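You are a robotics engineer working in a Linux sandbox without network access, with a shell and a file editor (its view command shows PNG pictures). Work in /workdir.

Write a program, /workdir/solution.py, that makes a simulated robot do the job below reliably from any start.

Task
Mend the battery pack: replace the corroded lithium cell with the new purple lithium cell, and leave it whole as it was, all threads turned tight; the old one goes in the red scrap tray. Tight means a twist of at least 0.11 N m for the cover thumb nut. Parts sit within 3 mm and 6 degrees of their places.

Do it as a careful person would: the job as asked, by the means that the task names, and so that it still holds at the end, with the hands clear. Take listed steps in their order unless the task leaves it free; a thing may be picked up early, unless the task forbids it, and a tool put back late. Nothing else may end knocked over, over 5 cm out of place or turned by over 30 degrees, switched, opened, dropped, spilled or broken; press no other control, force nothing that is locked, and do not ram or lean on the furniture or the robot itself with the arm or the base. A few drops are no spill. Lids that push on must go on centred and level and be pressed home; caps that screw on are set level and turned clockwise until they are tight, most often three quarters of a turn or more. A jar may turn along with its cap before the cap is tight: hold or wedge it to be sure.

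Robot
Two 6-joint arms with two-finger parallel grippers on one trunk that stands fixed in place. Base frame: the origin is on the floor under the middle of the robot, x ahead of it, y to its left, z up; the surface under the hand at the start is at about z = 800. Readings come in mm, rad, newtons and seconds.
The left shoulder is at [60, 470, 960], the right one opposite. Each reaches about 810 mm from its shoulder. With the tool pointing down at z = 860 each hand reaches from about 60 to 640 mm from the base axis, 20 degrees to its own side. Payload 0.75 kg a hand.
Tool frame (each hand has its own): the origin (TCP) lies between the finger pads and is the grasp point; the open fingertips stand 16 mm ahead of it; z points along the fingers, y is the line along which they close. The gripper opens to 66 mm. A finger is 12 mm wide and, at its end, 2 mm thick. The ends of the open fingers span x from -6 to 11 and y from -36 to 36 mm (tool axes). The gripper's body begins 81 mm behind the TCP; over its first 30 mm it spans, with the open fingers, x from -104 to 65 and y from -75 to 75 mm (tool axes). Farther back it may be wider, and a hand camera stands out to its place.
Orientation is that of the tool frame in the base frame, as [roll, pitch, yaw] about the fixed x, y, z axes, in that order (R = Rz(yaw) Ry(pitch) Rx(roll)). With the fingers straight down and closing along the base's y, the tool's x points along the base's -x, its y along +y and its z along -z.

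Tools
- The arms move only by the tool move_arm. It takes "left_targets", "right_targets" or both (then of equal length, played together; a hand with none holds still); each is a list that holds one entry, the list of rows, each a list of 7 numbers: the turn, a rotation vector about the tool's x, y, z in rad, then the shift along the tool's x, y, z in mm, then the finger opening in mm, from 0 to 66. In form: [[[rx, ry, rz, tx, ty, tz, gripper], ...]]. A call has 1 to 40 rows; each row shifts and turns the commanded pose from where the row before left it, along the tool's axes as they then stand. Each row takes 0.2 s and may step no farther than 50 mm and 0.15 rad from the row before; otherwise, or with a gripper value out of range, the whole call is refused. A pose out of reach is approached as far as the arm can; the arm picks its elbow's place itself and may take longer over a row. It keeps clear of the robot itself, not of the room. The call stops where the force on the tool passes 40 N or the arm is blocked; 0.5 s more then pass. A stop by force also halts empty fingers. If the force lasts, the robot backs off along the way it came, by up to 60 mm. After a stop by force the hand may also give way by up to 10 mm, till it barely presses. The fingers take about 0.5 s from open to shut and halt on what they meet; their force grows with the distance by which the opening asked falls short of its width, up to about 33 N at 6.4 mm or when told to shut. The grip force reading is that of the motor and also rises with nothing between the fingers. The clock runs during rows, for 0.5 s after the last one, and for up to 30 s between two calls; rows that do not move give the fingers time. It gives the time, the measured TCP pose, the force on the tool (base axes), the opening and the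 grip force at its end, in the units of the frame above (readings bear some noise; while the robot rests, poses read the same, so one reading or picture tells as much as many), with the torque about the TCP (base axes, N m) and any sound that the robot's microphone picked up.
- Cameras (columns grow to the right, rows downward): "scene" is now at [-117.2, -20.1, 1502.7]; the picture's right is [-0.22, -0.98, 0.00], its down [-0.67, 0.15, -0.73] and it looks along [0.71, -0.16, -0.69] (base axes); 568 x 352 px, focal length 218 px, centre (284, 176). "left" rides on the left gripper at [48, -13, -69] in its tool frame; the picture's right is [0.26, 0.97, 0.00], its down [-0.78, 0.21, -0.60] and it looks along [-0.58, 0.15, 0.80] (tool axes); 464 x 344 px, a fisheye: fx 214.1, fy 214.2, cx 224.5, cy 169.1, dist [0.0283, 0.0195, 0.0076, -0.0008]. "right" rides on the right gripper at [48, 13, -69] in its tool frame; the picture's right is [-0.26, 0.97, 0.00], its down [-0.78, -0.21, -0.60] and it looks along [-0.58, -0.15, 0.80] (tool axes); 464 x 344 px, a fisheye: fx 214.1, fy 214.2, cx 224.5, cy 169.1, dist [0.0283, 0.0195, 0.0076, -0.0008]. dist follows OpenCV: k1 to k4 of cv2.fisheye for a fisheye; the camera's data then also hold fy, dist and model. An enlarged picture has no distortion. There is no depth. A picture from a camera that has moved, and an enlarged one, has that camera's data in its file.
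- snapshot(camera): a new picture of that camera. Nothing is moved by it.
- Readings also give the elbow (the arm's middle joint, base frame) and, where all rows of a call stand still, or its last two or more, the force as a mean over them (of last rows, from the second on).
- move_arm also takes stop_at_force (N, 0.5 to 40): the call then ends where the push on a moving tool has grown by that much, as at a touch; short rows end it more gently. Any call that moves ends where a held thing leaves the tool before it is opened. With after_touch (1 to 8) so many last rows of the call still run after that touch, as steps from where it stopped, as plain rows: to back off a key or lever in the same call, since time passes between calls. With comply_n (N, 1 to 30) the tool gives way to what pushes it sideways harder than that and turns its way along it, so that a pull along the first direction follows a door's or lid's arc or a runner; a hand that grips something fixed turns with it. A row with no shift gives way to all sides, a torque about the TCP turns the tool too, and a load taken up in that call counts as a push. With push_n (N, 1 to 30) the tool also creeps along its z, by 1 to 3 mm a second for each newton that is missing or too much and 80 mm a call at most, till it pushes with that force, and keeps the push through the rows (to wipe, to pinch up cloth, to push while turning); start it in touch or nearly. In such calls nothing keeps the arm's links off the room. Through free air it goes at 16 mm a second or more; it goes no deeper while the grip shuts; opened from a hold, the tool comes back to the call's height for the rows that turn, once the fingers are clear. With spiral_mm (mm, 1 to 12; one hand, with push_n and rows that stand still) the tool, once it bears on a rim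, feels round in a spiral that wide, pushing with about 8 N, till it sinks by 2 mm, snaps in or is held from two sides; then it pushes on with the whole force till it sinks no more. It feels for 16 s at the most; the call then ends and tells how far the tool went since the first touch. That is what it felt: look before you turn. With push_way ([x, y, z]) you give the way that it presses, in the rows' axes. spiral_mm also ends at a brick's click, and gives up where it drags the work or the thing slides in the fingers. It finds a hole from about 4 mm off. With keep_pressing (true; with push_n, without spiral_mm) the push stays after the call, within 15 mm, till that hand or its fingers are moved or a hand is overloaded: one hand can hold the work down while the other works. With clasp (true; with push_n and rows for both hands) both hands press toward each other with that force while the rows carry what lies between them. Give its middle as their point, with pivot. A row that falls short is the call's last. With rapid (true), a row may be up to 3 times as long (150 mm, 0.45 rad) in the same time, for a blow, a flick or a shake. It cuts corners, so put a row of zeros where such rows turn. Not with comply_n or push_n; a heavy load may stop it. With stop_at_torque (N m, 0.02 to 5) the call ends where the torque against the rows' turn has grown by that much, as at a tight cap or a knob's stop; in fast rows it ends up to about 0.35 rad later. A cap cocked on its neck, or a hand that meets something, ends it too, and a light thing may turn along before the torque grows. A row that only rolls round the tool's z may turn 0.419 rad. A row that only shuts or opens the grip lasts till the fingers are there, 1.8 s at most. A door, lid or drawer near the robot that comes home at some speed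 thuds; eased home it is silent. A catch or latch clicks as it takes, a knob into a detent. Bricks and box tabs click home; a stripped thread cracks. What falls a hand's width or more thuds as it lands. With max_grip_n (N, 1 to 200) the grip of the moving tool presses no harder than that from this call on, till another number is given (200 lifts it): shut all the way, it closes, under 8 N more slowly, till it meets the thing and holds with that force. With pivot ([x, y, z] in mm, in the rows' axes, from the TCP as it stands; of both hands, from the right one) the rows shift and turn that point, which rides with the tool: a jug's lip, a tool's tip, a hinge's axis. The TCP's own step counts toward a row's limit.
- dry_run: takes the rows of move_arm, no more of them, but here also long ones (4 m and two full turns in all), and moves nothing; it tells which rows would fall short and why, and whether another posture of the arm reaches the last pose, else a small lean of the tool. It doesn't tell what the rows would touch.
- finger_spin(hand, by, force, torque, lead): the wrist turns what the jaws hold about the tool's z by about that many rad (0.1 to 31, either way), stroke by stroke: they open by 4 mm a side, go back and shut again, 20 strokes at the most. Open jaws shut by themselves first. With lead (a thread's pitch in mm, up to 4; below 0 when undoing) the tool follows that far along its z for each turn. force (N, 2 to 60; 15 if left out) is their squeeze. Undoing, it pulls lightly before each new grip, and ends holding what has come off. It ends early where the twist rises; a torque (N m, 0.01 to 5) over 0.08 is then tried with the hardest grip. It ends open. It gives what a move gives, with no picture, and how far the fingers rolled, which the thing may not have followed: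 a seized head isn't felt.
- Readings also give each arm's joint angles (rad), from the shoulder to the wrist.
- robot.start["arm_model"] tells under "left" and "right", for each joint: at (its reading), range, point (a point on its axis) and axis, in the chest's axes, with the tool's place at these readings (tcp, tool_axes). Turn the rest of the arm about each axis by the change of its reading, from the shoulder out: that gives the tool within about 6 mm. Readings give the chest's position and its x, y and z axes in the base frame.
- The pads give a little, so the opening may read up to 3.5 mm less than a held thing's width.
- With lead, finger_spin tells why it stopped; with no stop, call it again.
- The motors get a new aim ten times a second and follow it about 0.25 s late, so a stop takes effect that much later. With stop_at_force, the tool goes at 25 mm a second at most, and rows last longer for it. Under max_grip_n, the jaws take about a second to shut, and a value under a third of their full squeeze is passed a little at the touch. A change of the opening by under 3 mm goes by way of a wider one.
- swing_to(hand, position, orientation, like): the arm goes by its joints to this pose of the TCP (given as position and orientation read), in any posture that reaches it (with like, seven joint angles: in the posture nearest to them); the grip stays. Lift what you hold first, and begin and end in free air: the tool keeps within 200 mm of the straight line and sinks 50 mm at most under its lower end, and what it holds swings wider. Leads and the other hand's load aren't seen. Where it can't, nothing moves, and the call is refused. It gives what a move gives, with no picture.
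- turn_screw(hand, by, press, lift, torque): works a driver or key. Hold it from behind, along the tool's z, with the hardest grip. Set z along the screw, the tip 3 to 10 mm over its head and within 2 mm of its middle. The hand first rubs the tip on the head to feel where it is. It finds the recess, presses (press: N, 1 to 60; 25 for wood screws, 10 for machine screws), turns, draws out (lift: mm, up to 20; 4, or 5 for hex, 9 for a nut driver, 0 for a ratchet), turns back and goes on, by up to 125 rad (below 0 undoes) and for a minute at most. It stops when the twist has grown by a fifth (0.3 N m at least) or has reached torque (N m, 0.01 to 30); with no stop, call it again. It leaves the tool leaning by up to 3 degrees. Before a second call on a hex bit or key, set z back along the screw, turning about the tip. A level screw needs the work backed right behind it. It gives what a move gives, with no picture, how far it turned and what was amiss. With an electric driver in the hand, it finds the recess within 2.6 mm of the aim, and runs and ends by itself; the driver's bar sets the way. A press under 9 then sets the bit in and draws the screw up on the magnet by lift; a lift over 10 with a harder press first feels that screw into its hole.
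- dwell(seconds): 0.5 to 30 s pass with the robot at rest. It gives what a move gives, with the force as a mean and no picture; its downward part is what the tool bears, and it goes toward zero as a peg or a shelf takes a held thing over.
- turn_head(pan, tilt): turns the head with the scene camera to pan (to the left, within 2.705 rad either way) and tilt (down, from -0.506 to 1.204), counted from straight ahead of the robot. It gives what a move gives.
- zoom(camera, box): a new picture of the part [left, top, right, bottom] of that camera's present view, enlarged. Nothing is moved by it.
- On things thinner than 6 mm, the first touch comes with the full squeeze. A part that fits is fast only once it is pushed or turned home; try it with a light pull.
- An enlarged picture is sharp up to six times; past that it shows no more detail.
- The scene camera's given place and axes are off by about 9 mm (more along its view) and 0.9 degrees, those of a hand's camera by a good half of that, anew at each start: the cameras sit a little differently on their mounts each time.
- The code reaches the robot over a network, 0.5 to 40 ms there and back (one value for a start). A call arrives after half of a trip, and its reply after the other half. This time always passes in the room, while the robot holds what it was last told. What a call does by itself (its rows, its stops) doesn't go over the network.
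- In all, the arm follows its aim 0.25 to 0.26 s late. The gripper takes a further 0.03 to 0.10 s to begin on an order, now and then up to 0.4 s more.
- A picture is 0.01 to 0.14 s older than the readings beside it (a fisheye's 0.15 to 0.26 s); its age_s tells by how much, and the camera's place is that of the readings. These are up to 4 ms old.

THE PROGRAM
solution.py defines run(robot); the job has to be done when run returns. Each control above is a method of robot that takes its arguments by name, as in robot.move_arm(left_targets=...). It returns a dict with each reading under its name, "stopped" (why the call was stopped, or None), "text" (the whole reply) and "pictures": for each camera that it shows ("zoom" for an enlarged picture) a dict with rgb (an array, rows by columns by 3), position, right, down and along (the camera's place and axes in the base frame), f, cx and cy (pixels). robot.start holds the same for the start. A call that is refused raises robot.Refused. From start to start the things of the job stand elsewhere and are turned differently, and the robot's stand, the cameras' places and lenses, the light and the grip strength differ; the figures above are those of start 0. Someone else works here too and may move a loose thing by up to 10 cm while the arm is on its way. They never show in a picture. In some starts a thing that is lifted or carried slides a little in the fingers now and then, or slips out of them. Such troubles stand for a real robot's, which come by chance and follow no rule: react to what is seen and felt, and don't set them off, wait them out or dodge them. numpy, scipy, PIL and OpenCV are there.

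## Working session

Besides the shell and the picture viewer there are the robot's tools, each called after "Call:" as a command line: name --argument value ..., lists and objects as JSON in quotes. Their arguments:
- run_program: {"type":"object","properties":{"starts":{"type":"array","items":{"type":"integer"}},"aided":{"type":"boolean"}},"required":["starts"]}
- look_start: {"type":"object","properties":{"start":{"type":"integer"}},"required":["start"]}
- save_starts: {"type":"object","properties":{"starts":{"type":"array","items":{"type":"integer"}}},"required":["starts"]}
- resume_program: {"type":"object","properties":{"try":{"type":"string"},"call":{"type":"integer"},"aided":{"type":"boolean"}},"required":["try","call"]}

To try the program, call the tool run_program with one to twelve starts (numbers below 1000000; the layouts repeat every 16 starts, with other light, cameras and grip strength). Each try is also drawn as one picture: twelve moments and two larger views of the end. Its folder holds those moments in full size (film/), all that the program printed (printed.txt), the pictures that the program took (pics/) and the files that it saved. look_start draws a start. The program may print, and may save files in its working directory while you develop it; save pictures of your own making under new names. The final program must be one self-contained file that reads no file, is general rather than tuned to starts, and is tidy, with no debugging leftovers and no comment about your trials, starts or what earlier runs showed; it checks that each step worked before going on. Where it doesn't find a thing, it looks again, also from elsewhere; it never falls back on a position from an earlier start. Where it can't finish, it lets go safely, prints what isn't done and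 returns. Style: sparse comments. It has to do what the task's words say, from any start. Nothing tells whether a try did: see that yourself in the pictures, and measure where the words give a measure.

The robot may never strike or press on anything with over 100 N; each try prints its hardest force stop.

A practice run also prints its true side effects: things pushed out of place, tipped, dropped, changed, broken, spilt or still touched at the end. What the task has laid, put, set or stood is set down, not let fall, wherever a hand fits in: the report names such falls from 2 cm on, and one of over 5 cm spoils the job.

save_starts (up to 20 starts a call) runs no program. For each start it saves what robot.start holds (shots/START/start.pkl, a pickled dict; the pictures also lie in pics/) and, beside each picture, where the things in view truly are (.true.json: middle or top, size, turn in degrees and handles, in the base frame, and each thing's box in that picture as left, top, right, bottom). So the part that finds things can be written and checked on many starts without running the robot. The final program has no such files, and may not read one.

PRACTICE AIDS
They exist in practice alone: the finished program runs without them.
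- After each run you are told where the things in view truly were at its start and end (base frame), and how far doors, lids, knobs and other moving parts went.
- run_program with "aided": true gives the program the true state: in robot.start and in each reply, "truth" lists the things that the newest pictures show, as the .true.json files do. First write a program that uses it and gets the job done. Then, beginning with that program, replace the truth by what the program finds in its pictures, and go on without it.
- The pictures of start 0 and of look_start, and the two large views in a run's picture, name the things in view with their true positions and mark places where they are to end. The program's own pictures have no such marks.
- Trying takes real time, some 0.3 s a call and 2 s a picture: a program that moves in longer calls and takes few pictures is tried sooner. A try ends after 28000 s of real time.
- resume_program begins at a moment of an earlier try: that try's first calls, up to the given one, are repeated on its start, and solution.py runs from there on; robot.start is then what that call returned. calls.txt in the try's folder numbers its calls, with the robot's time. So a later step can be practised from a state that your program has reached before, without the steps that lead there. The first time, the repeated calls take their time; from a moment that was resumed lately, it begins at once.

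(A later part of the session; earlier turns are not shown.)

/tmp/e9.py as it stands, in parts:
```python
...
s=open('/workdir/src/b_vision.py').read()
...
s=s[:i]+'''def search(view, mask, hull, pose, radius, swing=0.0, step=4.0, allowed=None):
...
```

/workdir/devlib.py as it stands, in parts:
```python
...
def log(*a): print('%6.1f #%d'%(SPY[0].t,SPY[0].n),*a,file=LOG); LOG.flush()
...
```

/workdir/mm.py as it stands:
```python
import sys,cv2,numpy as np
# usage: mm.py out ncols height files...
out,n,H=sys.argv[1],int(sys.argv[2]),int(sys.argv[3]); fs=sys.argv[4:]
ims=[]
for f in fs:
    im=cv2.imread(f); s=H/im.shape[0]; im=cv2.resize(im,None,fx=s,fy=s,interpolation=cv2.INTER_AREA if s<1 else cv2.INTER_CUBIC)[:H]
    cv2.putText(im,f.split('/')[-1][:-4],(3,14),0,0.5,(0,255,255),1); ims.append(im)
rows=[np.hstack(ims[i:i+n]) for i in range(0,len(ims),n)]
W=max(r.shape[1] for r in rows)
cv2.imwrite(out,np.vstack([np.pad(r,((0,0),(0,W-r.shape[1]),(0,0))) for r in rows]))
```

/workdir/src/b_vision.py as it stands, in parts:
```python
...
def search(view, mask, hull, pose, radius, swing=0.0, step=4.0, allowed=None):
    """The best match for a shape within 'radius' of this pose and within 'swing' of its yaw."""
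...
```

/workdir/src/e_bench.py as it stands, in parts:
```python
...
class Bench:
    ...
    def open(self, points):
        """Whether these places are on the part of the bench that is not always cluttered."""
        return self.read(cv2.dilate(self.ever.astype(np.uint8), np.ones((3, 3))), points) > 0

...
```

```bash
cd /workdir && cat > /tmp/p3.py <<'E'
import glob,re
for r in sorted(glob.glob('runs/03[01236]*')):
    out=[];n=0
    for l in open(r+'/log.txt'):
        m=re.search(r'regard (.*) share (\S+) \[(.*?)\] \[(.*?)\]',l)
        if m:
            n+=1; v=[float(x) for x in m[3].split()]; a=[float(x) for x in m[4].split()]
            if abs(v[2])>2.8 or max(map(abs,a))>3: out.append('%s@%s z%.1f a%.0f'%(m[1].split()[-1],l.split()[0],v[2],max(map(abs,a))))
        m=re.search(r'TROUBLE.* (\w+ \w+) is not where',l)
        if m: out.append('MOVED '+m[1]+'@'+l.split()[0])
        m=re.search(r'sight \w+ (\D*)\d? \[.*share \[(.*?)\] moved \[(.*?)\]',l)
        if m and max(map(abs,map(float,m[3].split())))>25 and max(map(float,m[2].split()))>.62: out.append('far '+m[1])
    print(r[5:],n,out)
E
python3 /tmp/p3.py; python3 mm.py /tmp/a.png 4 330 runs/036_start50/k0271* runs/036_start50/k0300* runs/036_start48/k0370* runs/036_start52/k0363*
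```

```text
030_start32 13 ['cell@522.8 z-11.9 a0']
030_start33 14 []
030_start34 14 ['cell@480.8 z3.1 a0', 'MOVED the pack@722.5']
030_start36 14 []
031_start35 14 []
031_start37 14 ['cover@741.3 z-6.3 a1']
031_start38 15 ['cover@744.1 z-6.5 a1', 'pack@1197.9 z-15.2 a1']
031_start39 13 []
031_start42 14 []
031_start45 14 ['MOVED nut 1@745.0']
031_start46 14 []
031_start47 14 []
032_start40 17 ['cover@353.2 z-5.9 a1', 'MOVED the pack@692.2']
032_start41 17 ['cell@598.1 z-3.1 a1', 'cell@663.6 z0.4 a3']
032_start43 11 ['MOVED nut 2@796.3']
032_start44 12 ['MOVED contact board@593.7']
033_start48 4 []
033_start50 1 []
033_start52 0 []
033_start56 1 []
036_start48 1 []
036_start50 1 []
036_start52 1 []
036_start56 4 []
```

View /tmp/a.png

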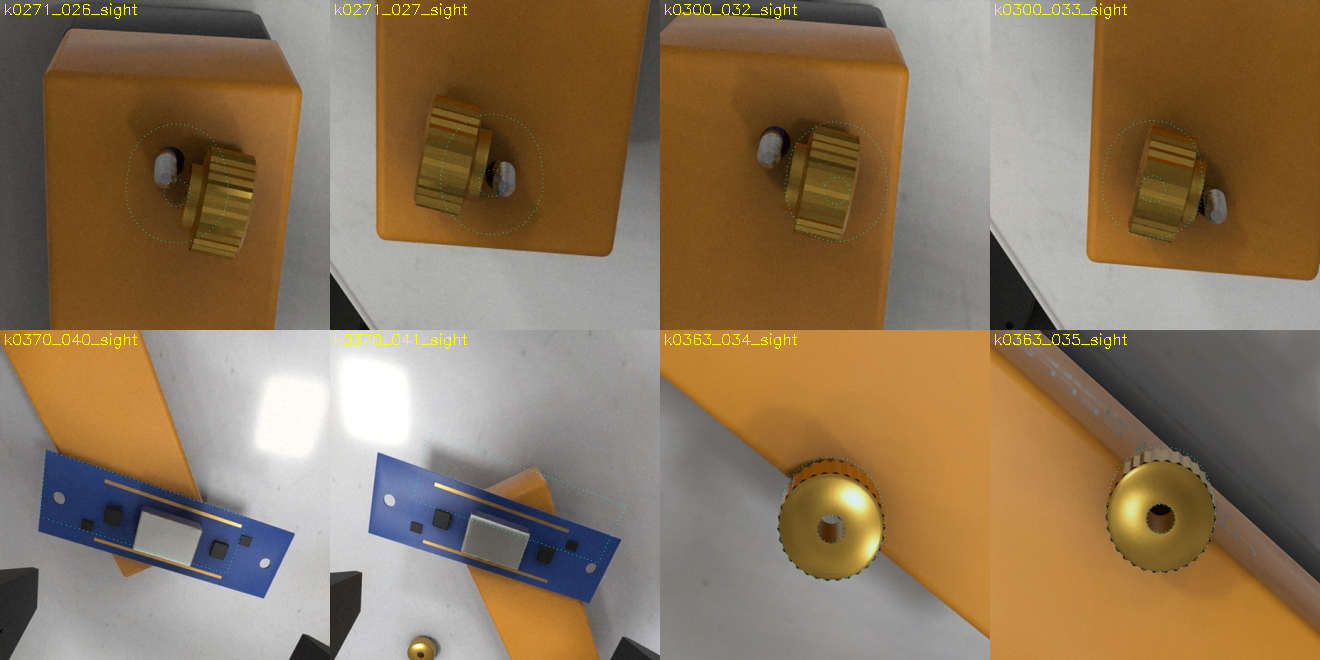

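```bash
cd /workdir && ls && wc -l src/*.py devlib.py && cat build.sh && cat src/a_core.py
```

```text
__pycache__
ba0.py
base.py
build.sh
d1.py
d2.py
d3.py
d4.py
dev.py
devlib.py
ed.py
fit0.pkl
fit0.py
fit12.pkl
fit14.pkl
fit4.pkl
geo.py
geo2.py
gfit.py
mm.py
mont.py
off.py
old
old_vision.py
pics
runs
shots
solution.py
src
start0
sum.py
t.py
t1.py
t2.py
t3.py
tab.py
tab2.py
x0.pkl
x1.pkl
x_drop.py
  135 src/a_core.py
  217 src/b_vision.py
  155 src/c_shapes.py
  283 src/d_arm.py
   55 src/e_bench.py
  421 src/f_shop.py
  506 src/g_job.py
   74 devlib.py
 1846 total
# usage: build.sh [extra.py] ; dev build
cd /workdir; cat src/[a-g]_*.py devlib.py $1 > solution.py; python3 -m py_compile solution.py
"""Replace the corroded cell of the battery pack."""
import copy
from functools import partial
from itertools import chain

import cv2
import numpy as np
from scipy.ndimage import map_coordinates, maximum_filter1d
from scipy.spatial.transform import Rotation

UP = np.array([0.0, 0.0, 1.0])
JOINTS = [0, 1, 3, 4, 5, 6]


# ---------------------------------------------------------------- geometry

def rot(vector):
    return cv2.Rodrigues(np.asarray(vector, float))[0]


def rotvec(matrix):
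    return Rotation.from_matrix(matrix).as_rotvec()


def yawed(angle):
    return rot([0, 0, angle])


def unit(v):
    return v / (np.linalg.norm(v, axis=-1, keepdims=True) + 1e-12)


def wrap(angle, period=2 * np.pi):
    return (angle + period / 2) % period - period / 2


def at(xy, z):
    return np.array([xy[0], xy[1], z], float)


def gap(a, b):
    return float(np.hypot(a[0] - b[0], a[1] - b[1]))


def heading(angle):
    return np.array([np.cos(angle), np.sin(angle), 0.0])


def fingers_down(yaw):
    """Tool axes with the fingers straight down; the camera trails behind heading(yaw)."""
    return yawed(yaw) @ np.diag([-1.0, 1.0, -1.0])


class Pose:
    def __init__(self, p=(0, 0, 0), R=None):
        self.p = np.array(p, float)
        self.R = np.eye(3) if R is None else np.array(R, float)

    def __call__(self, points):
        return np.asarray(points, float) @ self.R.T + self.p

    def __mul__(self, other):
        return Pose(self(other.p), self.R @ other.R)

    def inv(self):
        return Pose(-self.p @ self.R, self.R.T)

    def moved(self, shift=(0, 0, 0), turn=(0, 0, 0)):
        return Pose(self.p + shift, rot(turn) @ self.R)

    @property
    def yaw(self):
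        return float(np.arctan2(self.R[1, 0], self.R[0, 0]))

    @property
    def tilt(self):
        return float(np.arccos(np.clip(self.R[2, 2], -1, 1)))

    @property
    def lying(self):
        return self.tilt > 1.0


class Chain:
    """Kinematics of one arm."""

    def __init__(self, start, hand):
        model = start['arm_model'][hand]
        chest = Pose(start['chest position'], np.array(start['chest axes']).T)
        self.zero = np.array(model['at'])[JOINTS]
        self.range = np.array(model['range'])[JOINTS]
        self.points = chest(np.array(model['point'])[JOINTS])
        self.axes = unit(np.array(model['axis'])[JOINTS] @ chest.R.T)
        self.tool = chest * Pose(model['tcp'], rot(rotvec(np.array(model['tool_axes']).T)))
        self.shoulder = self.points[1]

    def shifted(self, by):
        other = copy.copy(self)
        other.points, other.tool, other.shoulder = self.points + by, self.tool.moved(by), self.shoulder + by
        return other

    def forward(self, q):
        link, axes, points = Pose(), [], []
        for point, axis, angle in zip(self.points, self.axes, q - self.zero):
            axes.append(link.R @ axis)
            points.append(link(point))
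            turn = rot(axis * angle)
            link = link * Pose(point - turn @ point, turn)
        tool, axes = link * self.tool, np.array(axes)
        return tool, np.vstack([np.cross(axes, tool.p - np.array(points)).T, axes.T])

    def inverse(self, pose, q):
        """Joint angles for the pose, followed up from q; None where there are none."""
        for _ in range(40):
            tool, jac = self.forward(q)
            x, y, z = tool.R.T
            twist = np.arctan2(y @ pose.R[:, 0], x @ pose.R[:, 0])
            error = np.r_[(pose.p - tool.p) / 300, np.cross(z, pose.R[:, 2]) + twist * z]
            if np.abs(error).max() < 1e-5:
                return q
            jac[:3] /= 300
            step = np.linalg.solve(jac.T @ jac + 1e-5 * np.eye(6), jac.T @ error)
            q = q + step * min(1.0, 0.3 / np.abs(step[:5]).max(initial=1e-9))
            q[2] = max(q[2], 0.22)
        return None


def solve(residuals, x, spread, soft, rounds=3):
    """Robust Gauss-Newton steps; x is expected within 'spread' of zero."""
    for _ in range(rounds):
        r = residuals(x)
        jac = np.array([residuals(x + 1e-4 * step) - r for step in np.diag(spread)]).T * 1e4
        weighted = jac.T / (soft ** 2 + r ** 2)
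        x = x - spread * np.linalg.solve(weighted @ jac + np.eye(len(x)), weighted @ r + x / spread)
    return x
```

```bash
cd /workdir && cat src/b_vision.py src/c_shapes.py
```

```text
# ---------------------------------------------------------------- pictures

LAYERS = {
    'orange': lambda r, g, b: r - b,
    'red': lambda r, g, b: r - (g + b) / 2,
    'blue': lambda r, g, b: np.maximum(b - r, 0),
    'purple': lambda r, g, b: (r + b) / 2 - g,
    'dark': lambda r, g, b: -r,
    'tan': lambda r, g, b: np.clip(200 * (g - b) / (g + 25), 0, 22),
    'brass': lambda r, g, b: 200 * (g - 0.55 * r - 0.45 * b) / (g + 25),
}


def white_of(picture):
    """The bench's colour in a picture that shows much of it."""
    pixels = np.asarray(picture['rgb'], float).reshape(-1, 3)
    low, high = np.percentile(pixels.sum(1), [82, 96])
    return np.median(pixels[(pixels.sum(1) >= low) & (pixels.sum(1) <= high)], axis=0)


class View:
    """A picture, scaled so that the bench reads 200, with its lens and the camera's pose 'eye'."""

    def __init__(self, picture, white=None):
        white = white_of(picture) if white is None else white
        self.rgb = (np.asarray(picture['rgb']) * (200 / white)).astype(np.float32)
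        self.focal = np.array([picture['f'], picture.get('fy', picture['f'])], float)
        self.centre = np.array([picture['cx'], picture['cy']], float) - 0.3
        self.dist = picture['dist'] if picture.get('model') == 'fisheye' else None
        axes = np.array([picture[k] for k in ('right', 'down', 'along')], float).T
        self.eye = Pose(picture['position'], rot(rotvec(axes)))
        self.hidden = np.zeros(self.rgb.shape[:2], np.uint8)
        self.smooth = cv2.GaussianBlur(self.rgb, (0, 0), 0.7)
        self.hsv = np.moveaxis(cv2.cvtColor(self.smooth, cv2.COLOR_RGB2HSV), -1, 0)

    def lens(self, local):
        x, y, z = np.moveaxis(local, -1, 0)
        if self.dist is None:
            scale = 1 / np.maximum(z, 1.0)
        else:
            radius = np.hypot(x, y) + 1e-9
            angle = np.minimum(np.arctan2(radius, z), 1.6)
            scale = angle * np.polyval([*self.dist[::-1], 1], angle ** 2) / radius
        return self.centre + self.focal * np.stack([x * scale, y * scale], -1)

    def pixels(self, points):
        return self.lens((points - self.eye.p) @ self.eye.R)

    def scale(self, point):
        """Pixels a millimetre at this point."""
        return self.focal[0] / np.linalg.norm(point - self.eye.p, axis=-1)

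    def inside(self, pixels, margin=1):
        size = np.array(self.rgb.shape[1::-1])
        return ((pixels >= margin) & (pixels <= size - 1 - margin)).all(-1)

    def box(self, points, margin=0):
        size = np.array(self.rgb.shape[1::-1])
        pixels = np.clip(self.pixels(points), 0, size)
        return np.r_[np.maximum(pixels.min(0) - margin, 0), np.minimum(pixels.max(0) + margin, size)].astype(int)

    def layer(self, name):
        return LAYERS[name.lstrip('-')](*np.moveaxis(self.smooth, -1, 0)) * (-1 if name[0] == '-' else 1)

    def tint(self, low, high, saturation):
        hue, strength, value = self.hsv
        return ((hue - low) % 360 < high - low) & (strength > saturation) & (value > 30)

    def shadow(self, shapes, margin=0):
        """Mask of what these convex shapes (base frame) cover in the picture."""
        mask = np.zeros_like(self.hidden)
        for corners in shapes:
            pixels = np.clip(outline(self, self.eye, corners, 10)[1], -9000, 9000)
            cv2.fillPoly(mask, [np.round(pixels * 4).astype(np.int32)], 1, shift=2)
        return cv2.dilate(mask, np.ones((2 * margin + 1,) * 2, np.uint8))


def sample(image, pixels, order=1):
    return map_coordinates(image, [pixels[..., 1], pixels[..., 0]], order=order, mode='nearest')


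def outline(view, eye, corners, spacing=6.0):
    """Points on the outline of a convex shape as seen from 'eye', their pixels and outward normals."""
    local = (corners - eye.p) @ eye.R
    towards = unit(unit(local).mean(0))
    side = unit(np.cross([0, 1, 0.01], towards))
    flat = local @ np.array([side, np.cross(towards, side)]).T / np.maximum(local @ towards, 1e-3)[:, None]
    first = cv2.convexHull((flat * 1000).astype(np.float32), returnPoints=False).ravel()
    second = np.roll(first, -1)
    seen = view.lens(local)
    lengths = np.clip(np.linalg.norm(seen[second] - seen[first], axis=1), 1e-6, 1500)
    ends = np.cumsum(lengths)
    count = max(16, ends[-1] // spacing)
    marks = np.arange(0.5, count) * ends[-1] / count
    edge = np.searchsorted(ends, marks)
    runs = (local[second] - local[first])[edge]
    mixed = local[second][edge] - runs * ((ends[edge] - marks) / lengths[edge])[:, None]
    pixels = view.lens(mixed)
    along = unit(view.lens(mixed + unit(runs) * 0.1) - pixels)
    return eye(mixed), pixels, np.stack([along[:, 1], -along[:, 0]], -1)


def find_edges(view, layer, pixels, normals, reach, contrast):
    """Along each normal, the place where the layer falls most steeply."""
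    steps = np.arange(-reach - 2, reach + 2.01, 0.5)
    across = pixels[:, None] + steps[None, :, None] * normals[:, None]
    values = sample(view.layer(layer), across)
    light = np.clip(sample(view.hsv[2], across).max(1) / 220, 0.3, 1)
    fall = values[:, :-8] - values[:, 8:]
    best = fall.argmax(1)
    rows = np.arange(len(best))[:, None]
    window = best[:, None] + np.arange(8)
    slope = np.maximum(values[rows, window] - values[rows, window + 1], 0) ** 2
    shift = (slope * (steps[window] + 0.25)).sum(1) / (slope.sum(1) + 1e-9)
    return pixels + shift[:, None] * normals, fall.max(1) > max(contrast - 6, 0) * light + 6


class Part:
    """A convex shape whose outline shows in one layer, save where 'screens' hide it."""

    def __init__(self, corners, layer, contrast, screens=(), keep=None, reach=99, spacing=6.0):
        self.corners, self.layer, self.contrast = corners, layer, contrast
        self.screens, self.keep, self.reach, self.spacing = screens, keep, reach, spacing


class Trace:
    """The edges found in a view within 'reach' mm of the outline of a body at this pose."""

    def __init__(self, view, parts, pose, reach, hidden=True):
        self.view, self.expected = view, 0
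        rows = []
        for part in parts:
            points, pixels, normals = outline(view, pose.inv() * view.eye, part.corners, part.spacing)
            scale = view.scale(pose(points))
            span = np.clip(min(reach, part.reach) * np.median(scale), 2, 40)
            mask = view.shadow([pose(s) for s in part.screens], 2) | view.hidden * hidden
            found, good = find_edges(view, part.layer, pixels, normals, span, part.contrast)
            due = view.inside(pixels, 2) & (sample(mask, pixels, 0) == 0)
            if part.keep:
                due &= part.keep(points)
            self.expected += due.sum()
            good &= due & view.inside(found, 2) & (sample(mask, found, 0) == 0)
            rows.append(np.hstack([points, found, normals / np.maximum(scale / 2.5, 1)[:, None]])[good])
        self.points, self.found, self.normals = np.hsplit(np.vstack(rows), [3, 5])

    def misses(self, eye):
        """Distances from the edges, in pixels of at least 0.4 mm, for a camera at 'eye' in the body's frame."""
        return ((self.view.lens((self.points - eye.p) @ eye.R) - self.found) * self.normals).sum(1)


def fit(views, parts, pose, spread, reaches=(7, 3.5, 2, 1.2), about=(0, 0, 0)):
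    """The pose at which the outlines match best, and the share of them that do.

    'spread' is how far off the given pose may be: along its x, y, z and round them, at its point 'about'."""
    def shifted(x):
        return pose * Pose(x[:3] + about, rot(x[3:])) * Pose(about).inv()

    def misses(x):
        back = shifted(x).inv()
        return np.concatenate([t.misses(back * t.view.eye) for t in traces])

    x = np.zeros(6)
    for reach in reaches:
        traces = [Trace(view, parts, shifted(x), reach) for view in views]
        x = solve(misses, x, np.array(spread, float), reach * 0.6)
    return shifted(x), (np.abs(misses(x)) < 1.5).sum() / max(12, sum(t.expected for t in traces))


def refit(view, parts, pose, spread, about=(0, 0, 0)):
    """Like fit, for a body that most likely has not moved, but may have by up to 18 mm."""
    searches = (7, 3.5, 2, 1.2), (2, 1.5, 1.2), (18, 12, 7, 3.5, 2, 1.2)
    return max((fit([view], parts, pose, spread, reaches, about) for reaches in searches), key=lambda f: f[1])


def match(view, mask, shape, shifts):
    """For each shift of a shape: the share of the mask just inside its outline less that outside."""
    corners = shifts[:, None] + shape
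    compass = np.array([heading(a)[:2] for a in np.arange(12) * np.pi / 6])
    rim = np.take_along_axis(corners, (view.pixels(corners) @ compass.T).argmax(1)[..., None], 1)
    run = np.roll(rim, -1, 1) - rim
    marks = view.pixels(rim[:, :, None] + run[:, :, None] * np.array([1, 3, 5])[:, None] / 6)
    along = marks[:, :, 2:] - marks[:, :, :1]
    out = unit(along[..., ::-1] * [1, -1]) * np.maximum(3 * view.scale(corners.mean(1)), 1.5)[:, None, None, None]
    inner, outer = marks - out, marks + out
    core = (marks + marks.mean((1, 2), keepdims=True)) / 2
    length = np.linalg.norm(along, axis=-1) * np.ones(3)
    image = np.where(view.hidden, np.nan, cv2.GaussianBlur(mask.astype(np.float32), (0, 0), 1.0))
    gain = 0.7 * sample(image, inner, 0) + 0.3 * sample(image, core, 0) - sample(image, outer, 0)
    weight = length * (view.inside(inner) & view.inside(outer) & np.isfinite(gain))
    whole = length.sum((1, 2)) + 1e-9
    return (np.nan_to_num(gain) * weight).sum((1, 2)) / np.maximum(weight.sum((1, 2)), 0.5 * whole)


def search(view, mask, hull, pose, radius, swing=0.0, step=4.0, allowed=None):
    """The best match for a shape within 'radius' of this pose and within 'swing' of its yaw."""
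    ticks = np.arange(-(radius // step), radius // step + 1) * step
    shifts = np.stack(np.meshgrid(ticks, ticks, [0.0]), -1).reshape(-1, 3)
    middle = pose(hull).mean(0)
    if allowed:
        shifts = shifts[allowed(middle + shifts)]
    centres = view.pixels(middle + shifts)
    size = int(0.5 * np.ptp(hull, axis=0).min() * view.scale(pose.p)) + 2
    filled = sample(cv2.blur((mask | (view.hidden > 0)).astype(np.float32), (size, size)), centres, 0)
    near = sample(cv2.blur(mask.astype(np.float32), (3 * size, 3 * size)), centres, 0)
    shifts = shifts[(filled > 0.25) & (near > 0.05) & view.inside(centres, -size)]
    if not len(shifts):
        return pose, 0.0
    lever = np.linalg.norm((pose(hull) - middle)[:, :2], axis=1).max()
    best, found = -1.0, pose
    for angle in np.linspace(-swing, swing, 2 * int(np.ceil(swing * lever / step / 1.5)) + 1):
        turned = Pose(middle, yawed(angle)) * pose.moved(-middle)
        scores = match(view, mask, turned(hull), shifts) - np.linalg.norm(shifts, axis=1) / 4000
        if scores.max() > best:
            best, found = scores.max(), turned.moved(shifts[scores.argmax()])
    return found, best


# ---------------------------------------------------------------- the things, in mm

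def block(length, width, low, high):
    return np.array([[x * length / 2, y * width / 2, z] for x in (1, -1) for y in (1, -1) for z in (low, high)])


def rounded_box(length, width, low, high, radius, domed=True):
    corners = []
    for sx, sy in ((1, 1), (-1, 1), (-1, -1), (1, -1)):
        middle = np.array([sx * (length / 2 - radius), sy * (width / 2 - radius), 0])
        for angle in np.linspace(0, np.pi / 2, 4):
            out = heading(angle) * [sx, sy, 0] * radius
            corners.append(middle + out + UP * low)
            for rise in np.linspace(0, np.pi / 2, 5) if domed else [0]:
                corners.append(middle + out * np.cos(rise) + UP * (high - radius * (domed - np.sin(rise))))
    return np.unique(np.round(corners, 4), axis=0)


def drum(x, radius, *heights, sides=32):
    return np.array([heading(a) * radius + [x, 0, z] for a in np.arange(sides) * 2 * np.pi / sides for z in heights])


def finger(side, opening, length=30):
    y = opening / 2 + 0.1
    tip = [[x, y + t, TIP] for x in (8.39, -1.24) for t in (0, 1.62)]
    back = TIP - length
    root = [[8.39 + 0.2 * length, y, back], [-1.24 - 0.35 * length, y, back],
            [8.39 + 0.2 * length, y + 1.62 + 0.43 * length, back],
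            [-1.24 - 0.2 * length, y + 1.62 + 0.43 * length, back]]
    return np.array(tip + root) * [1, side, 1]


def hand_points(opening):
    """Points on the fingers, and on the camera and the gripper's body."""
    fingers = [finger(side, opening, length) for side in (1, -1) for length in (20, 45, 70)]
    camera = np.mgrid[28:73:22, -36:37:18, -85:-49:35].reshape(3, -1).T
    body = np.mgrid[-104:66:21, -75:76:25, -111:-80:30].reshape(3, -1).T
    return np.vstack(fingers), np.vstack([camera, body])


def orange(view):
    return view.tint(20, 41, 0.5)


def brass(view):
    return view.tint(36, 62, 0.35)


def red(view):
    return view.tint(-12, 12, 0.45)


def blue(view):
    return view.tint(205, 240, 0.45)


def purple(view):
    return view.tint(255, 300, 0.22)


def corroded(view):
    return view.tint(10, 130, 0.09)


def dark(view):
    return (view.hsv[2] < 95) | blue(view) | purple(view) | corroded(view)


class Kind:
    """What a thing looks like and how it is held. Its frame lies in the middle of its foot.

    'body' is the room it takes and 'hull' the part of it that has the colour. 'parts' are the outlines
    that show as it stands on the bench; others may show while it is held, lying or perched on the pack.
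    'tips' is the height of the fingertips in a grip from above and 'width' what they close on."""

    def __init__(self, body, colour, parts, hull=None, held=None, lying=None, perched=None, tips=0.0, width=0.0):
        self.body, self.colour, self.parts, self.tips, self.width = body, colour, parts, tips, width
        self.hull = body if hull is None else hull
        self.held, self.lying, self.perched = held or parts, lying, perched or parts
        self.size = np.ptp(body, axis=0)
        self.round = lying is not None
        self.points = np.mgrid[-0.5:0.5:9j, -0.5:0.5:4j, 0:1:3j].reshape(3, -1).T * self.size
        self.toppled = Pose([-self.size[2] / 2, 0, self.size[0] / 2], rot([0, np.pi / 2, 0]))


BENCH = 800.0
TIP = 16.0
STUD = 47.0
PITCH = 24.0
CELL_FOOT, COVER_FOOT, BOARD_FOOT, COVER_TOP, STUD_TOP = 6.0, 42.0, 71.0, 89.0, 98.0

SHELL = rounded_box(122, 45.9, 43, COVER_TOP, 2.08)
BASE = rounded_box(121.4, 45.5, 2, 42.5, 1.5)
PLATE = block(108, 32, 1, 2)
CAN = block(27, 17, 2, 15)
STUDS = [drum(x, 3, 42, STUD_TOP + 1, sides=8) for x in (STUD, -STUD)]
NUTS = [drum(x, 10, COVER_TOP, 110, sides=12) for x in (STUD, -STUD)]
CELLS = [drum(x, 10, 42, 72, sides=12) for x in (PITCH, 0, -PITCH)]
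SHELL_PART = Part(SHELL, 'orange', 30, NUTS)
BOARD_PART = Part(PLATE, 'blue', 25, [CAN])
STUD_PART = Part(np.vstack([drum(0, 2, -9, -2.5), drum(0, 1.2, 0)]), '-orange', 25,
                 keep=lambda p: p[:, 2] > -4, spacing=2)

PACK = Kind(block(122, 46, 0, 100), orange,
            [SHELL_PART, Part(BASE, 'dark', 15, [SHELL], lambda p: p[:, 2] < 38, reach=2)],
            block(122, 46, COVER_FOOT, COVER_TOP), [SHELL_PART], tips=58, width=46)
COVERED = Kind(PACK.body, orange, PACK.parts, PACK.hull, PACK.held, tips=24, width=46)
BOARDED = Kind(block(122, 46, 0, STUD_TOP), dark,
               [Part(PLATE + UP * BOARD_FOOT, 'blue', 25, [CAN + UP * BOARD_FOOT] + STUDS),
                Part(BASE, 'dark', 25, [block(110, 34, 70, 75)] + CELLS + STUDS)],
               np.vstack([block(122, 46, 0, 42), block(108, 32, 73, 73)[::2]]), tips=24, width=46)
BARE = Kind(BOARDED.body, dark, [Part(BASE, 'dark', 25, CELLS + STUDS)], block(122, 46, 0, 42), tips=24, width=46)
COVER = Kind(block(122, 46, 0, 47), orange, [Part(SHELL - UP * COVER_FOOT, 'orange', 30)],
             held=[Part(SHELL - UP * COVER_FOOT, 'orange', 30)]
             + [Part(drum(x, 2.5, 47), '-orange', 25, reach=2, spacing=2) for x in (STUD, -STUD)],
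             tips=22, width=46)
BOARD = Kind(block(108, 32, 0, 14), blue, [BOARD_PART], PLATE,
             [BOARD_PART] + [Part(drum(x, 2.5, 2), '-blue', 20, reach=2, spacing=2) for x in (STUD, -STUD)],
             tips=5, width=16)
BORE_PART = Part(drum(0, 2.23, 11), '-brass', 8, reach=2, spacing=2)
NUT = Kind(drum(0, 9, 0, 11, sides=8), brass,
           [Part(drum(0, 8.9, 0.5, 10.5), 'orange', 20, keep=lambda p: p[:, 2] > 6, spacing=4),
            Part(drum(0, 2.23, 11), '-orange', 20, reach=2, spacing=2)],
           held=[Part(drum(0, 8.9, 10.5), 'brass', 8, keep=lambda p: p[:, 0] > -2), BORE_PART],
           lying=[Part(drum(0, 8.9, 0.5, 10.5), 'orange', 20, spacing=4)],
           perched=[Part(drum(0, 8.9, 10.5), 'brass', 8), BORE_PART], tips=2, width=17)
WRAP = drum(0, 9, 0.3, 64)
WRAP_PART = Part(WRAP, 'purple', 6, spacing=4)
TERMINAL_PART = Part(drum(0, 5.55, 64.3), '-purple', 10, reach=3, spacing=3)
CELL = Kind(drum(0, 9, 0, 65, sides=8), purple, [WRAP_PART, TERMINAL_PART],
            held=[Part(WRAP, 'purple', 6, keep=lambda p: abs(p[:, 2] - 47) > 15, spacing=4), TERMINAL_PART],
            lying=[WRAP_PART], perched=[TERMINAL_PART], tips=45, width=18)
OLD_CELL = Kind(CELL.body, corroded, [Part(drum(0, 5.3, 65), 'red', 20, spacing=2)],
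                lying=[Part(WRAP, 'tan', 9, spacing=4)], tips=45, width=18)
TRAY = Kind(block(100, 85, 0, 25), red,
            [Part(np.vstack([rounded_box(99.7, 84.7, 23, 24, 8, False), rounded_box(92, 77, 1, 1, 8, False)]), 'red', 25)])


class Thing:
    """A loose thing. While it is 'fitted', it sits at 'seat' in the pack; 'grip' is its pose in a hand."""

    def __init__(self, name, kind, seat=None):
        self.name, self.kind, self.seat = name, kind, seat
        self.pose = self.grip = self.doubted = None
        self.fitted, self.fallen = seat is not None, False

    @property
    def middle(self):
        return self.pose(UP * self.kind.size[2] / 2)

    @property
    def top(self):
        return self.pose(self.kind.body)[:, 2].max()
```

```bash
cd /workdir && cat src/d_arm.py src/e_bench.py
```

```text
# ---------------------------------------------------------------- the arms

class Failed(Exception):
    """A step did not work; it may on another attempt."""


class Dropped(Failed):
    """What the hand held has left it."""


class Arm:
    """One arm. Poses and joint angles are true ones: the readings with the calibration applied."""

    SLACK = np.array([3, 15, 5, 4, 5, 3]) * 1e-3
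    SAG = np.array([0, 42, 24, 0, 0, 0]) * 1e-6
    GIVE = np.array([0, 7.5, 4.3, 0, 0, 0]) * 1e-6
    ROLL = 2.85

    def __init__(self, robot, hand):
        self.robot, self.hand = robot, hand
        self.side = 1 if hand == 'left' else -1
        self.chain = self.model = Chain(robot.start, hand)
        self.offsets, self.trim = np.zeros(6), np.zeros(6)
        self.load, self.calibrated = None, False
        self.take(robot.start)
        self.aim, self.asked = None, 66.0
        self.white = white_of(robot.start['pictures'][hand])
        self.wide = View(robot.start['pictures'][hand])
        self.mount = self.reading.inv() * self.wide.eye

    def take(self, reply):
        def get(name):
            return np.array(reply[f'{self.hand}_{name}'], float)
        self.reading = Pose(get('position'), Rotation.from_euler('xyz', get('orientation')).as_matrix())
        rough = get('joint angles')[JOINTS]
        fine = self.model.inverse(self.reading, rough)
        self.read = rough if fine is None else fine
        self.opening, self.force, self.torque = float(get('opening')), get('ft_force'), get('wrist_torque')
        self.stopped = reply.get('stopped')
        if self.stopped:
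            self.aim = None
        if self.load and self.opening < self.load.kind.width - 5:
            raise Dropped(f'{self.load.name} left the fingers')

    @property
    def q(self):
        return self.read + self.offsets

    @property
    def pose(self):
        return self.chain.forward(self.q)[0]

    def reach(self, pose, roll=None):
        """Joint angles for a pose, or None. With 'roll', the wrist takes that angle instead."""
        if np.linalg.norm(pose([0, 0, -200]) - self.chain.shoulder) > 612:
            return None
        q = self.chain.inverse(pose, self.q)
        if q is None:
            return None
        q[5] = (wrap(q[5] - self.offsets[5]) if roll is None else roll) + self.offsets[5]
        inside = (np.abs(q - self.offsets - self.chain.range.mean(1)) < np.ptp(self.chain.range, axis=1) / 2 - 0.06)
        return q if inside.all() and q[4] > 0.25 else None

    def joints(self, pose, roll=None):
        q = self.reach(pose, roll)
        if q is None:
            raise Failed('a place is out of reach')
        return q

    def outward(self, place):
        return unit(at(place, 0) - at(self.chain.shoulder, 0))

    def stretch(self, places):
        """How far these places lie beyond the reach of the upright hand."""
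        return np.linalg.norm(places[..., :2] - self.chain.shoulder[:2], axis=-1) - 570

    def upright(self, place):
        out = self.outward(place)
        return Pose(place, fingers_down(np.arctan2(out[1], out[0])))

    def facing(self, target, distance):
        """A pose that points at the target from this far, leaning no more than it must."""
        for lean in np.arange(0, 1.1, 0.08):
            pose = self.upright(target) * Pose(R=rot([0, -lean, 0])) * Pose(-UP * distance)
            if self.reach(pose.moved(UP * 15 + self.outward(target) * 8), 0.0) is not None:
                return pose
        raise Failed('a place is too far off to look at')

    def order(self, q, way=0.0, push=0.0):
        """The pose to command so that soft, sticking joints going this way end at q."""
        lever = self.chain.forward(q)[1][2]
        lead = self.SLACK * way + (self.SAG - self.GIVE * push) * lever
        return self.model.forward(q - self.offsets + self.trim + lead)[0]

    def send(self, rows, **options):
        self.take(self.robot.move_arm(**{self.hand + '_targets': [rows]}, **options))

    def anchor(self):
        """Rows count from the last command, which is not known after a stop: gives a new one."""
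        if self.aim is None:
            self.aim = self.reading
            self.swing(self.order(self.q))
            self.aim = self.aim or self.reading

    def follow(self, orders, **options):
        self.anchor()
        rows = []
        for order in orders:
            step = self.aim.inv() * order
            turn = rotvec(step.R)
            count = int(max(np.linalg.norm(step.p) / 45, np.linalg.norm(turn) / 0.145)) + 1
            for k in range(count):
                shift = rot(turn * k / count).T @ step.p / count
                rows.append([*map(float, turn / count), *map(float, shift), self.asked])
            self.aim = order
        for first in range(0, len(rows), 40):
            self.send(rows[first:first + 40], **options)
            if self.stopped:
                break

    def line(self, goal, step):
        """Poses and wrist angles on the straight way to these joint angles."""
        start = self.q
        a, b = (self.chain.forward(np.r_[q[:5], 0])[0] for q in (start, goal))
        turn = rotvec(b.R @ a.R.T)
        whole = np.linalg.norm(turn) + abs(goal[5] - start[5])
        shares = np.linspace(0, 1, int(max(np.linalg.norm(b.p - a.p) / step, whole / 0.13)) + 2)
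        rolls = start[5] + (goal[5] - start[5]) * shares
        return [(a.moved((b.p - a.p) * share, turn * share) * Pose(R=yawed(-roll * self.side)), roll)
                for share, roll in zip(shares, rolls)]

    def go(self, line, **options):
        path = [self.q]
        for pose, roll in line:
            nearer = (pose.moved(-self.outward(pose.p) * back) for back in (0, 3, 8, 16, 32, 64))
            q = next((q for q in (self.chain.inverse(p, path[-1]) for p in nearer) if q is not None), path[-1])
            path.append(np.r_[q[:5], roll])
        ways = np.clip(np.diff(path, axis=0) * min(len(line), 6) / 0.004, -1, 1)
        self.follow([self.order(q, way) for q, way in zip(path[1:], ways)], **options)

    def glide(self, goal, step=25.0, **options):
        """Goes in a straight line to a pose or to joint angles."""
        self.go(self.line(self.joints(goal) if isinstance(goal, Pose) else goal, step)[1:], **options)

    def lift(self, by, step=25.0, **options):
        heights = np.linspace(0, by, int(abs(by) / step) + 2)[1:]
        self.go([(self.pose.moved(UP * z), self.q[5]) for z in heights], **options)

    def swing(self, order):
        angles = Rotation.from_matrix(order.R).as_euler('xyz')
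        try:
            reply = self.robot.swing_to(hand=self.hand, position=order.p.tolist(), orientation=angles.tolist(),
                                        like=np.insert(self.read, 2, 0).tolist())
        except self.robot.Refused:
            log('REFUSED swing')  #dev
            self.follow([order])
        else:
            self.aim = order
            self.take(reply)

    def run_up(self, q):
        """The change of the joints from which they come down on q, each from one side."""
        jac = self.chain.forward(q)[1]
        back = np.linalg.solve(jac, np.r_[UP * 8, np.zeros(3)])
        back[[0, 3, 5]] = 0.005, -0.012 * np.sign(jac[:2, 0] @ jac[:2, 3]), 0.01
        return back

    def sink(self, q):
        self.swing(self.order(q, -np.sign(self.run_up(q))))

    def settle(self, goal, tolerance=0.5, tries=6):
        """Comes down on a pose till it is met; gives the miss."""
        q = self.joints(goal) if isinstance(goal, Pose) else goal
        goal, back, trim = self.chain.forward(q)[0], self.run_up(q), self.trim
        for attempt in range(tries):
            self.swing(self.order(q + back + np.sign(back) * 0.004, np.sign(back)))
            self.sink(q)
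            miss = goal.p - self.pose.p
            if np.linalg.norm(miss) > 9 or attempt and miss[2] < -2:
                self.trim = trim
                break
            self.trim = self.trim + np.clip(q - self.q, -0.02, 0.02) * (0.9 if attempt == 0 else 0.6)
            if np.hypot(*miss[:2]) < tolerance and abs(miss[2]) < 1 + tolerance:
                break
        return miss

    def press(self, force):
        """Holds the place, bearing down with about this force."""
        self.follow([self.order(self.q, 0.0, force)])

    def roll(self, by, step=0.41, **options):
        """Turns the wrist alone; positive is clockwise seen from above."""
        self.anchor()
        count = int(abs(by) / step) + 1
        self.aim = self.aim * Pose(R=yawed(by))
        self.send([[0, 0, float(by / count), 0, 0, 0, self.asked]] * count + self.pause(1 + (step * count > 0.5)), **options)

    def twist(self):
        """The clockwise torque of the wrist, as a mean of readings."""
        readings = [self.torque[2]]
        for _ in range(2):
            self.send(self.pause(1))
            readings.append(self.torque[2])
        return float(np.mean(readings))

    def pause(self, count):
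        return [[0, 0, 0, 0, 0, 0, self.asked]] * count

    def roll_to(self, angle, **options):
        self.roll((self.read[5] - angle) * self.side, **options)

    def jaws(self, opening, **options):
        self.asked = float(opening)
        self.send(self.pause(1), **options)
        return self.opening

    def look(self, points=None, margin=14):
        """A picture from the hand's camera, enlarged round these points if any are given."""
        for _ in range(4):
            before = self.read
            self.send(self.pause(1))
            if np.abs(self.read - before).max() < 0.004:
                break
        self.wide.eye = self.pose * self.mount
        picture = None
        if points is not None:
            box = self.wide.box(points, margin)
            if (box[2:] - box[:2]).max() < 300:
                picture = self.robot.zoom(camera=self.hand, box=box.tolist())['pictures']['zoom']
        view = View(picture or self.robot.snapshot(camera=self.hand)['pictures'][self.hand], self.white)
        view.read, view.opening = self.read, self.opening
        self.place_view(view)
        return view

    def place_view(self, view):
        view.tool = self.chain.forward(view.read + self.offsets)[0]
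        view.eye = view.tool * self.mount
        view.hidden = view.shadow([view.tool(finger(side, view.opening, 70)) for side in (1, -1)], 4)

    def calibrate(self, views, kind, guess):
        """Finds the joints' offsets and the camera's mount from views of one thing; gives its pose.

        The arm is then placed so that it finds the thing where the scene camera does."""
        spread = np.r_[0.02, 0.02, 0.02, 0.06, 0.06, 0.08, [5.0] * 3, [0.01] * 3, 30, 30, 1, 0.2]
        mount, x = self.mount, np.zeros(16)

        def unpack(x):
            return x[:6], mount.moved(x[6:9], x[9:12]), guess.moved(x[12:15], UP * x[15])

        def misses(x):
            offsets, camera, pose = unpack(x)
            back = pose.inv()
            return np.concatenate([t.misses(back * self.chain.forward(t.view.read + offsets)[0] * camera)
                                   for t in on_thing] + [t.misses(camera) for t in on_fingers])

        for reach in (18, 11, 5, 2.5, 1.3):
            on_thing, on_fingers = [], []
            for view in views:
                pose = unpack(x)[2]
                if reach == 18:
                    pose = search(view, kind.colour(view), kind.hull, pose, 60, 0.3)[0]
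                on_thing.append(Trace(view, kind.parts[:1 if reach > 3 else 2], pose, min(reach, 12)))
                tips = [Part(finger(side, view.opening), 'dark', 30, keep=lambda p: p[:, 2] > -8) for side in (1, -1)]
                on_fingers.append(Trace(view, tips, view.tool, reach, hidden=False))
            if reach == 18:
                x = solve(misses, x, spread, 40)
            x = solve(misses, x, spread, reach * 0.55)
            self.offsets, self.mount, pose = unpack(x)
            for view in views:
                self.place_view(view)
        self.last_fit = x, misses(x), on_thing, on_fingers  #dev
        self.calibrated = all(sum((np.abs(t.misses(eye(t))) < 1.2).sum() for t in traces)
                              > 0.55 * sum(t.expected for t in traces)
                              for traces, eye in ((on_thing, lambda t: pose.inv() * t.view.eye),
                                                  (on_fingers, lambda t: self.mount)))
        if not self.calibrated:
            self.offsets, self.mount = np.zeros(6), mount
            raise Failed('the hand camera did not show what was expected')
        shift = at(guess.p, BENCH) - pose.p
        self.chain = self.chain.shifted(shift)
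        return pose.moved(shift)


# ---------------------------------------------------------------- the bench

class Bench:
    """Where the bench is clear, from a picture of the scene camera."""

    STEP = 4.0
    CORNER = np.array([140.0, -480.0])
    GRID = CORNER + STEP * np.moveaxis(np.mgrid[:150, :260], 0, -1)
    CLUTTER = 45.0

    def __init__(self, view, things, before=None):
        pixels = view.pixels(np.dstack([self.GRID, np.full(self.GRID.shape[:2], BENCH)]))
        grey = cv2.GaussianBlur(view.rgb.min(2), (0, 0), 1.2)
        slope = np.hypot(*np.gradient(grey)) / (grey + 20)
        plain = (slope < 0.022) & (view.hsv[1] < 0.2) & (grey > 70)
        labels = cv2.connectedComponents(plain.astype(np.uint8), connectivity=4)[1]
        bench = labels == 1 + np.bincount(labels[plain], grey[plain] ** 2)[1:].argmax()
        bench = cv2.dilate(bench.astype(np.uint8), np.ones((3, 3)))
        self.clear = (sample(bench, pixels, 0) > 0) & view.inside(pixels)
        self.behind = {t: sample(view.shadow([t.pose(t.kind.body)], 9), pixels, 0) > 0 for t in things}
        self.unseen = np.any([np.zeros_like(self.clear), *self.behind.values()], axis=0)
        self.ever = self.clear | self.unseen | (before.ever if before else False)

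    def open(self, points):
        """Whether these places are on the part of the bench that is not always cluttered."""
        return self.read(cv2.dilate(self.ever.astype(np.uint8), np.ones((3, 3))), points) > 0

    def read(self, grid, points):
        return map_coordinates(grid, np.moveaxis((points[..., :2] - self.CORNER) / self.STEP, -1, 0),
                               order=0, mode='nearest')

    def footprint(self, thing):
        corners = (thing.pose(thing.kind.body)[:, 1::-1] - self.CORNER[::-1]) / self.STEP
        hull = cv2.convexHull(np.round(corners).astype(np.int32))
        return cv2.fillConvexPoly(np.zeros(self.clear.shape, np.uint8), hull, 1) > 0

    def heights(self, things, margin):
        """How high things stand at each place, or within 'margin' of it."""
        grid = np.where(self.clear | self.unseen, 0, self.CLUTTER).astype(np.float32)
        grid = cv2.morphologyEx(grid, cv2.MORPH_OPEN, np.ones((3, 3)))
        for thing in things:
            grid = np.maximum(grid, self.footprint(thing) * np.float32(thing.top - BENCH))
        size = 2 * int(margin / self.STEP) + 1
        return cv2.dilate(grid, cv2.getStructuringElement(cv2.MORPH_ELLIPSE, (size, size))) + BENCH

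    def room(self, things, leaving):
        """The distance from each place to the nearest thing or edge, once 'leaving' has left."""
        free = self.clear
        if leaving in self.behind:
            free = free | self.behind[leaving] & (cv2.dilate(self.footprint(leaving) * np.uint8(1), np.ones((9, 9))) > 0)
        for thing in things:
            free = free & ~self.footprint(thing)
        return cv2.distanceTransform(free.astype(np.uint8), cv2.DIST_L2, 5) * self.STEP
```

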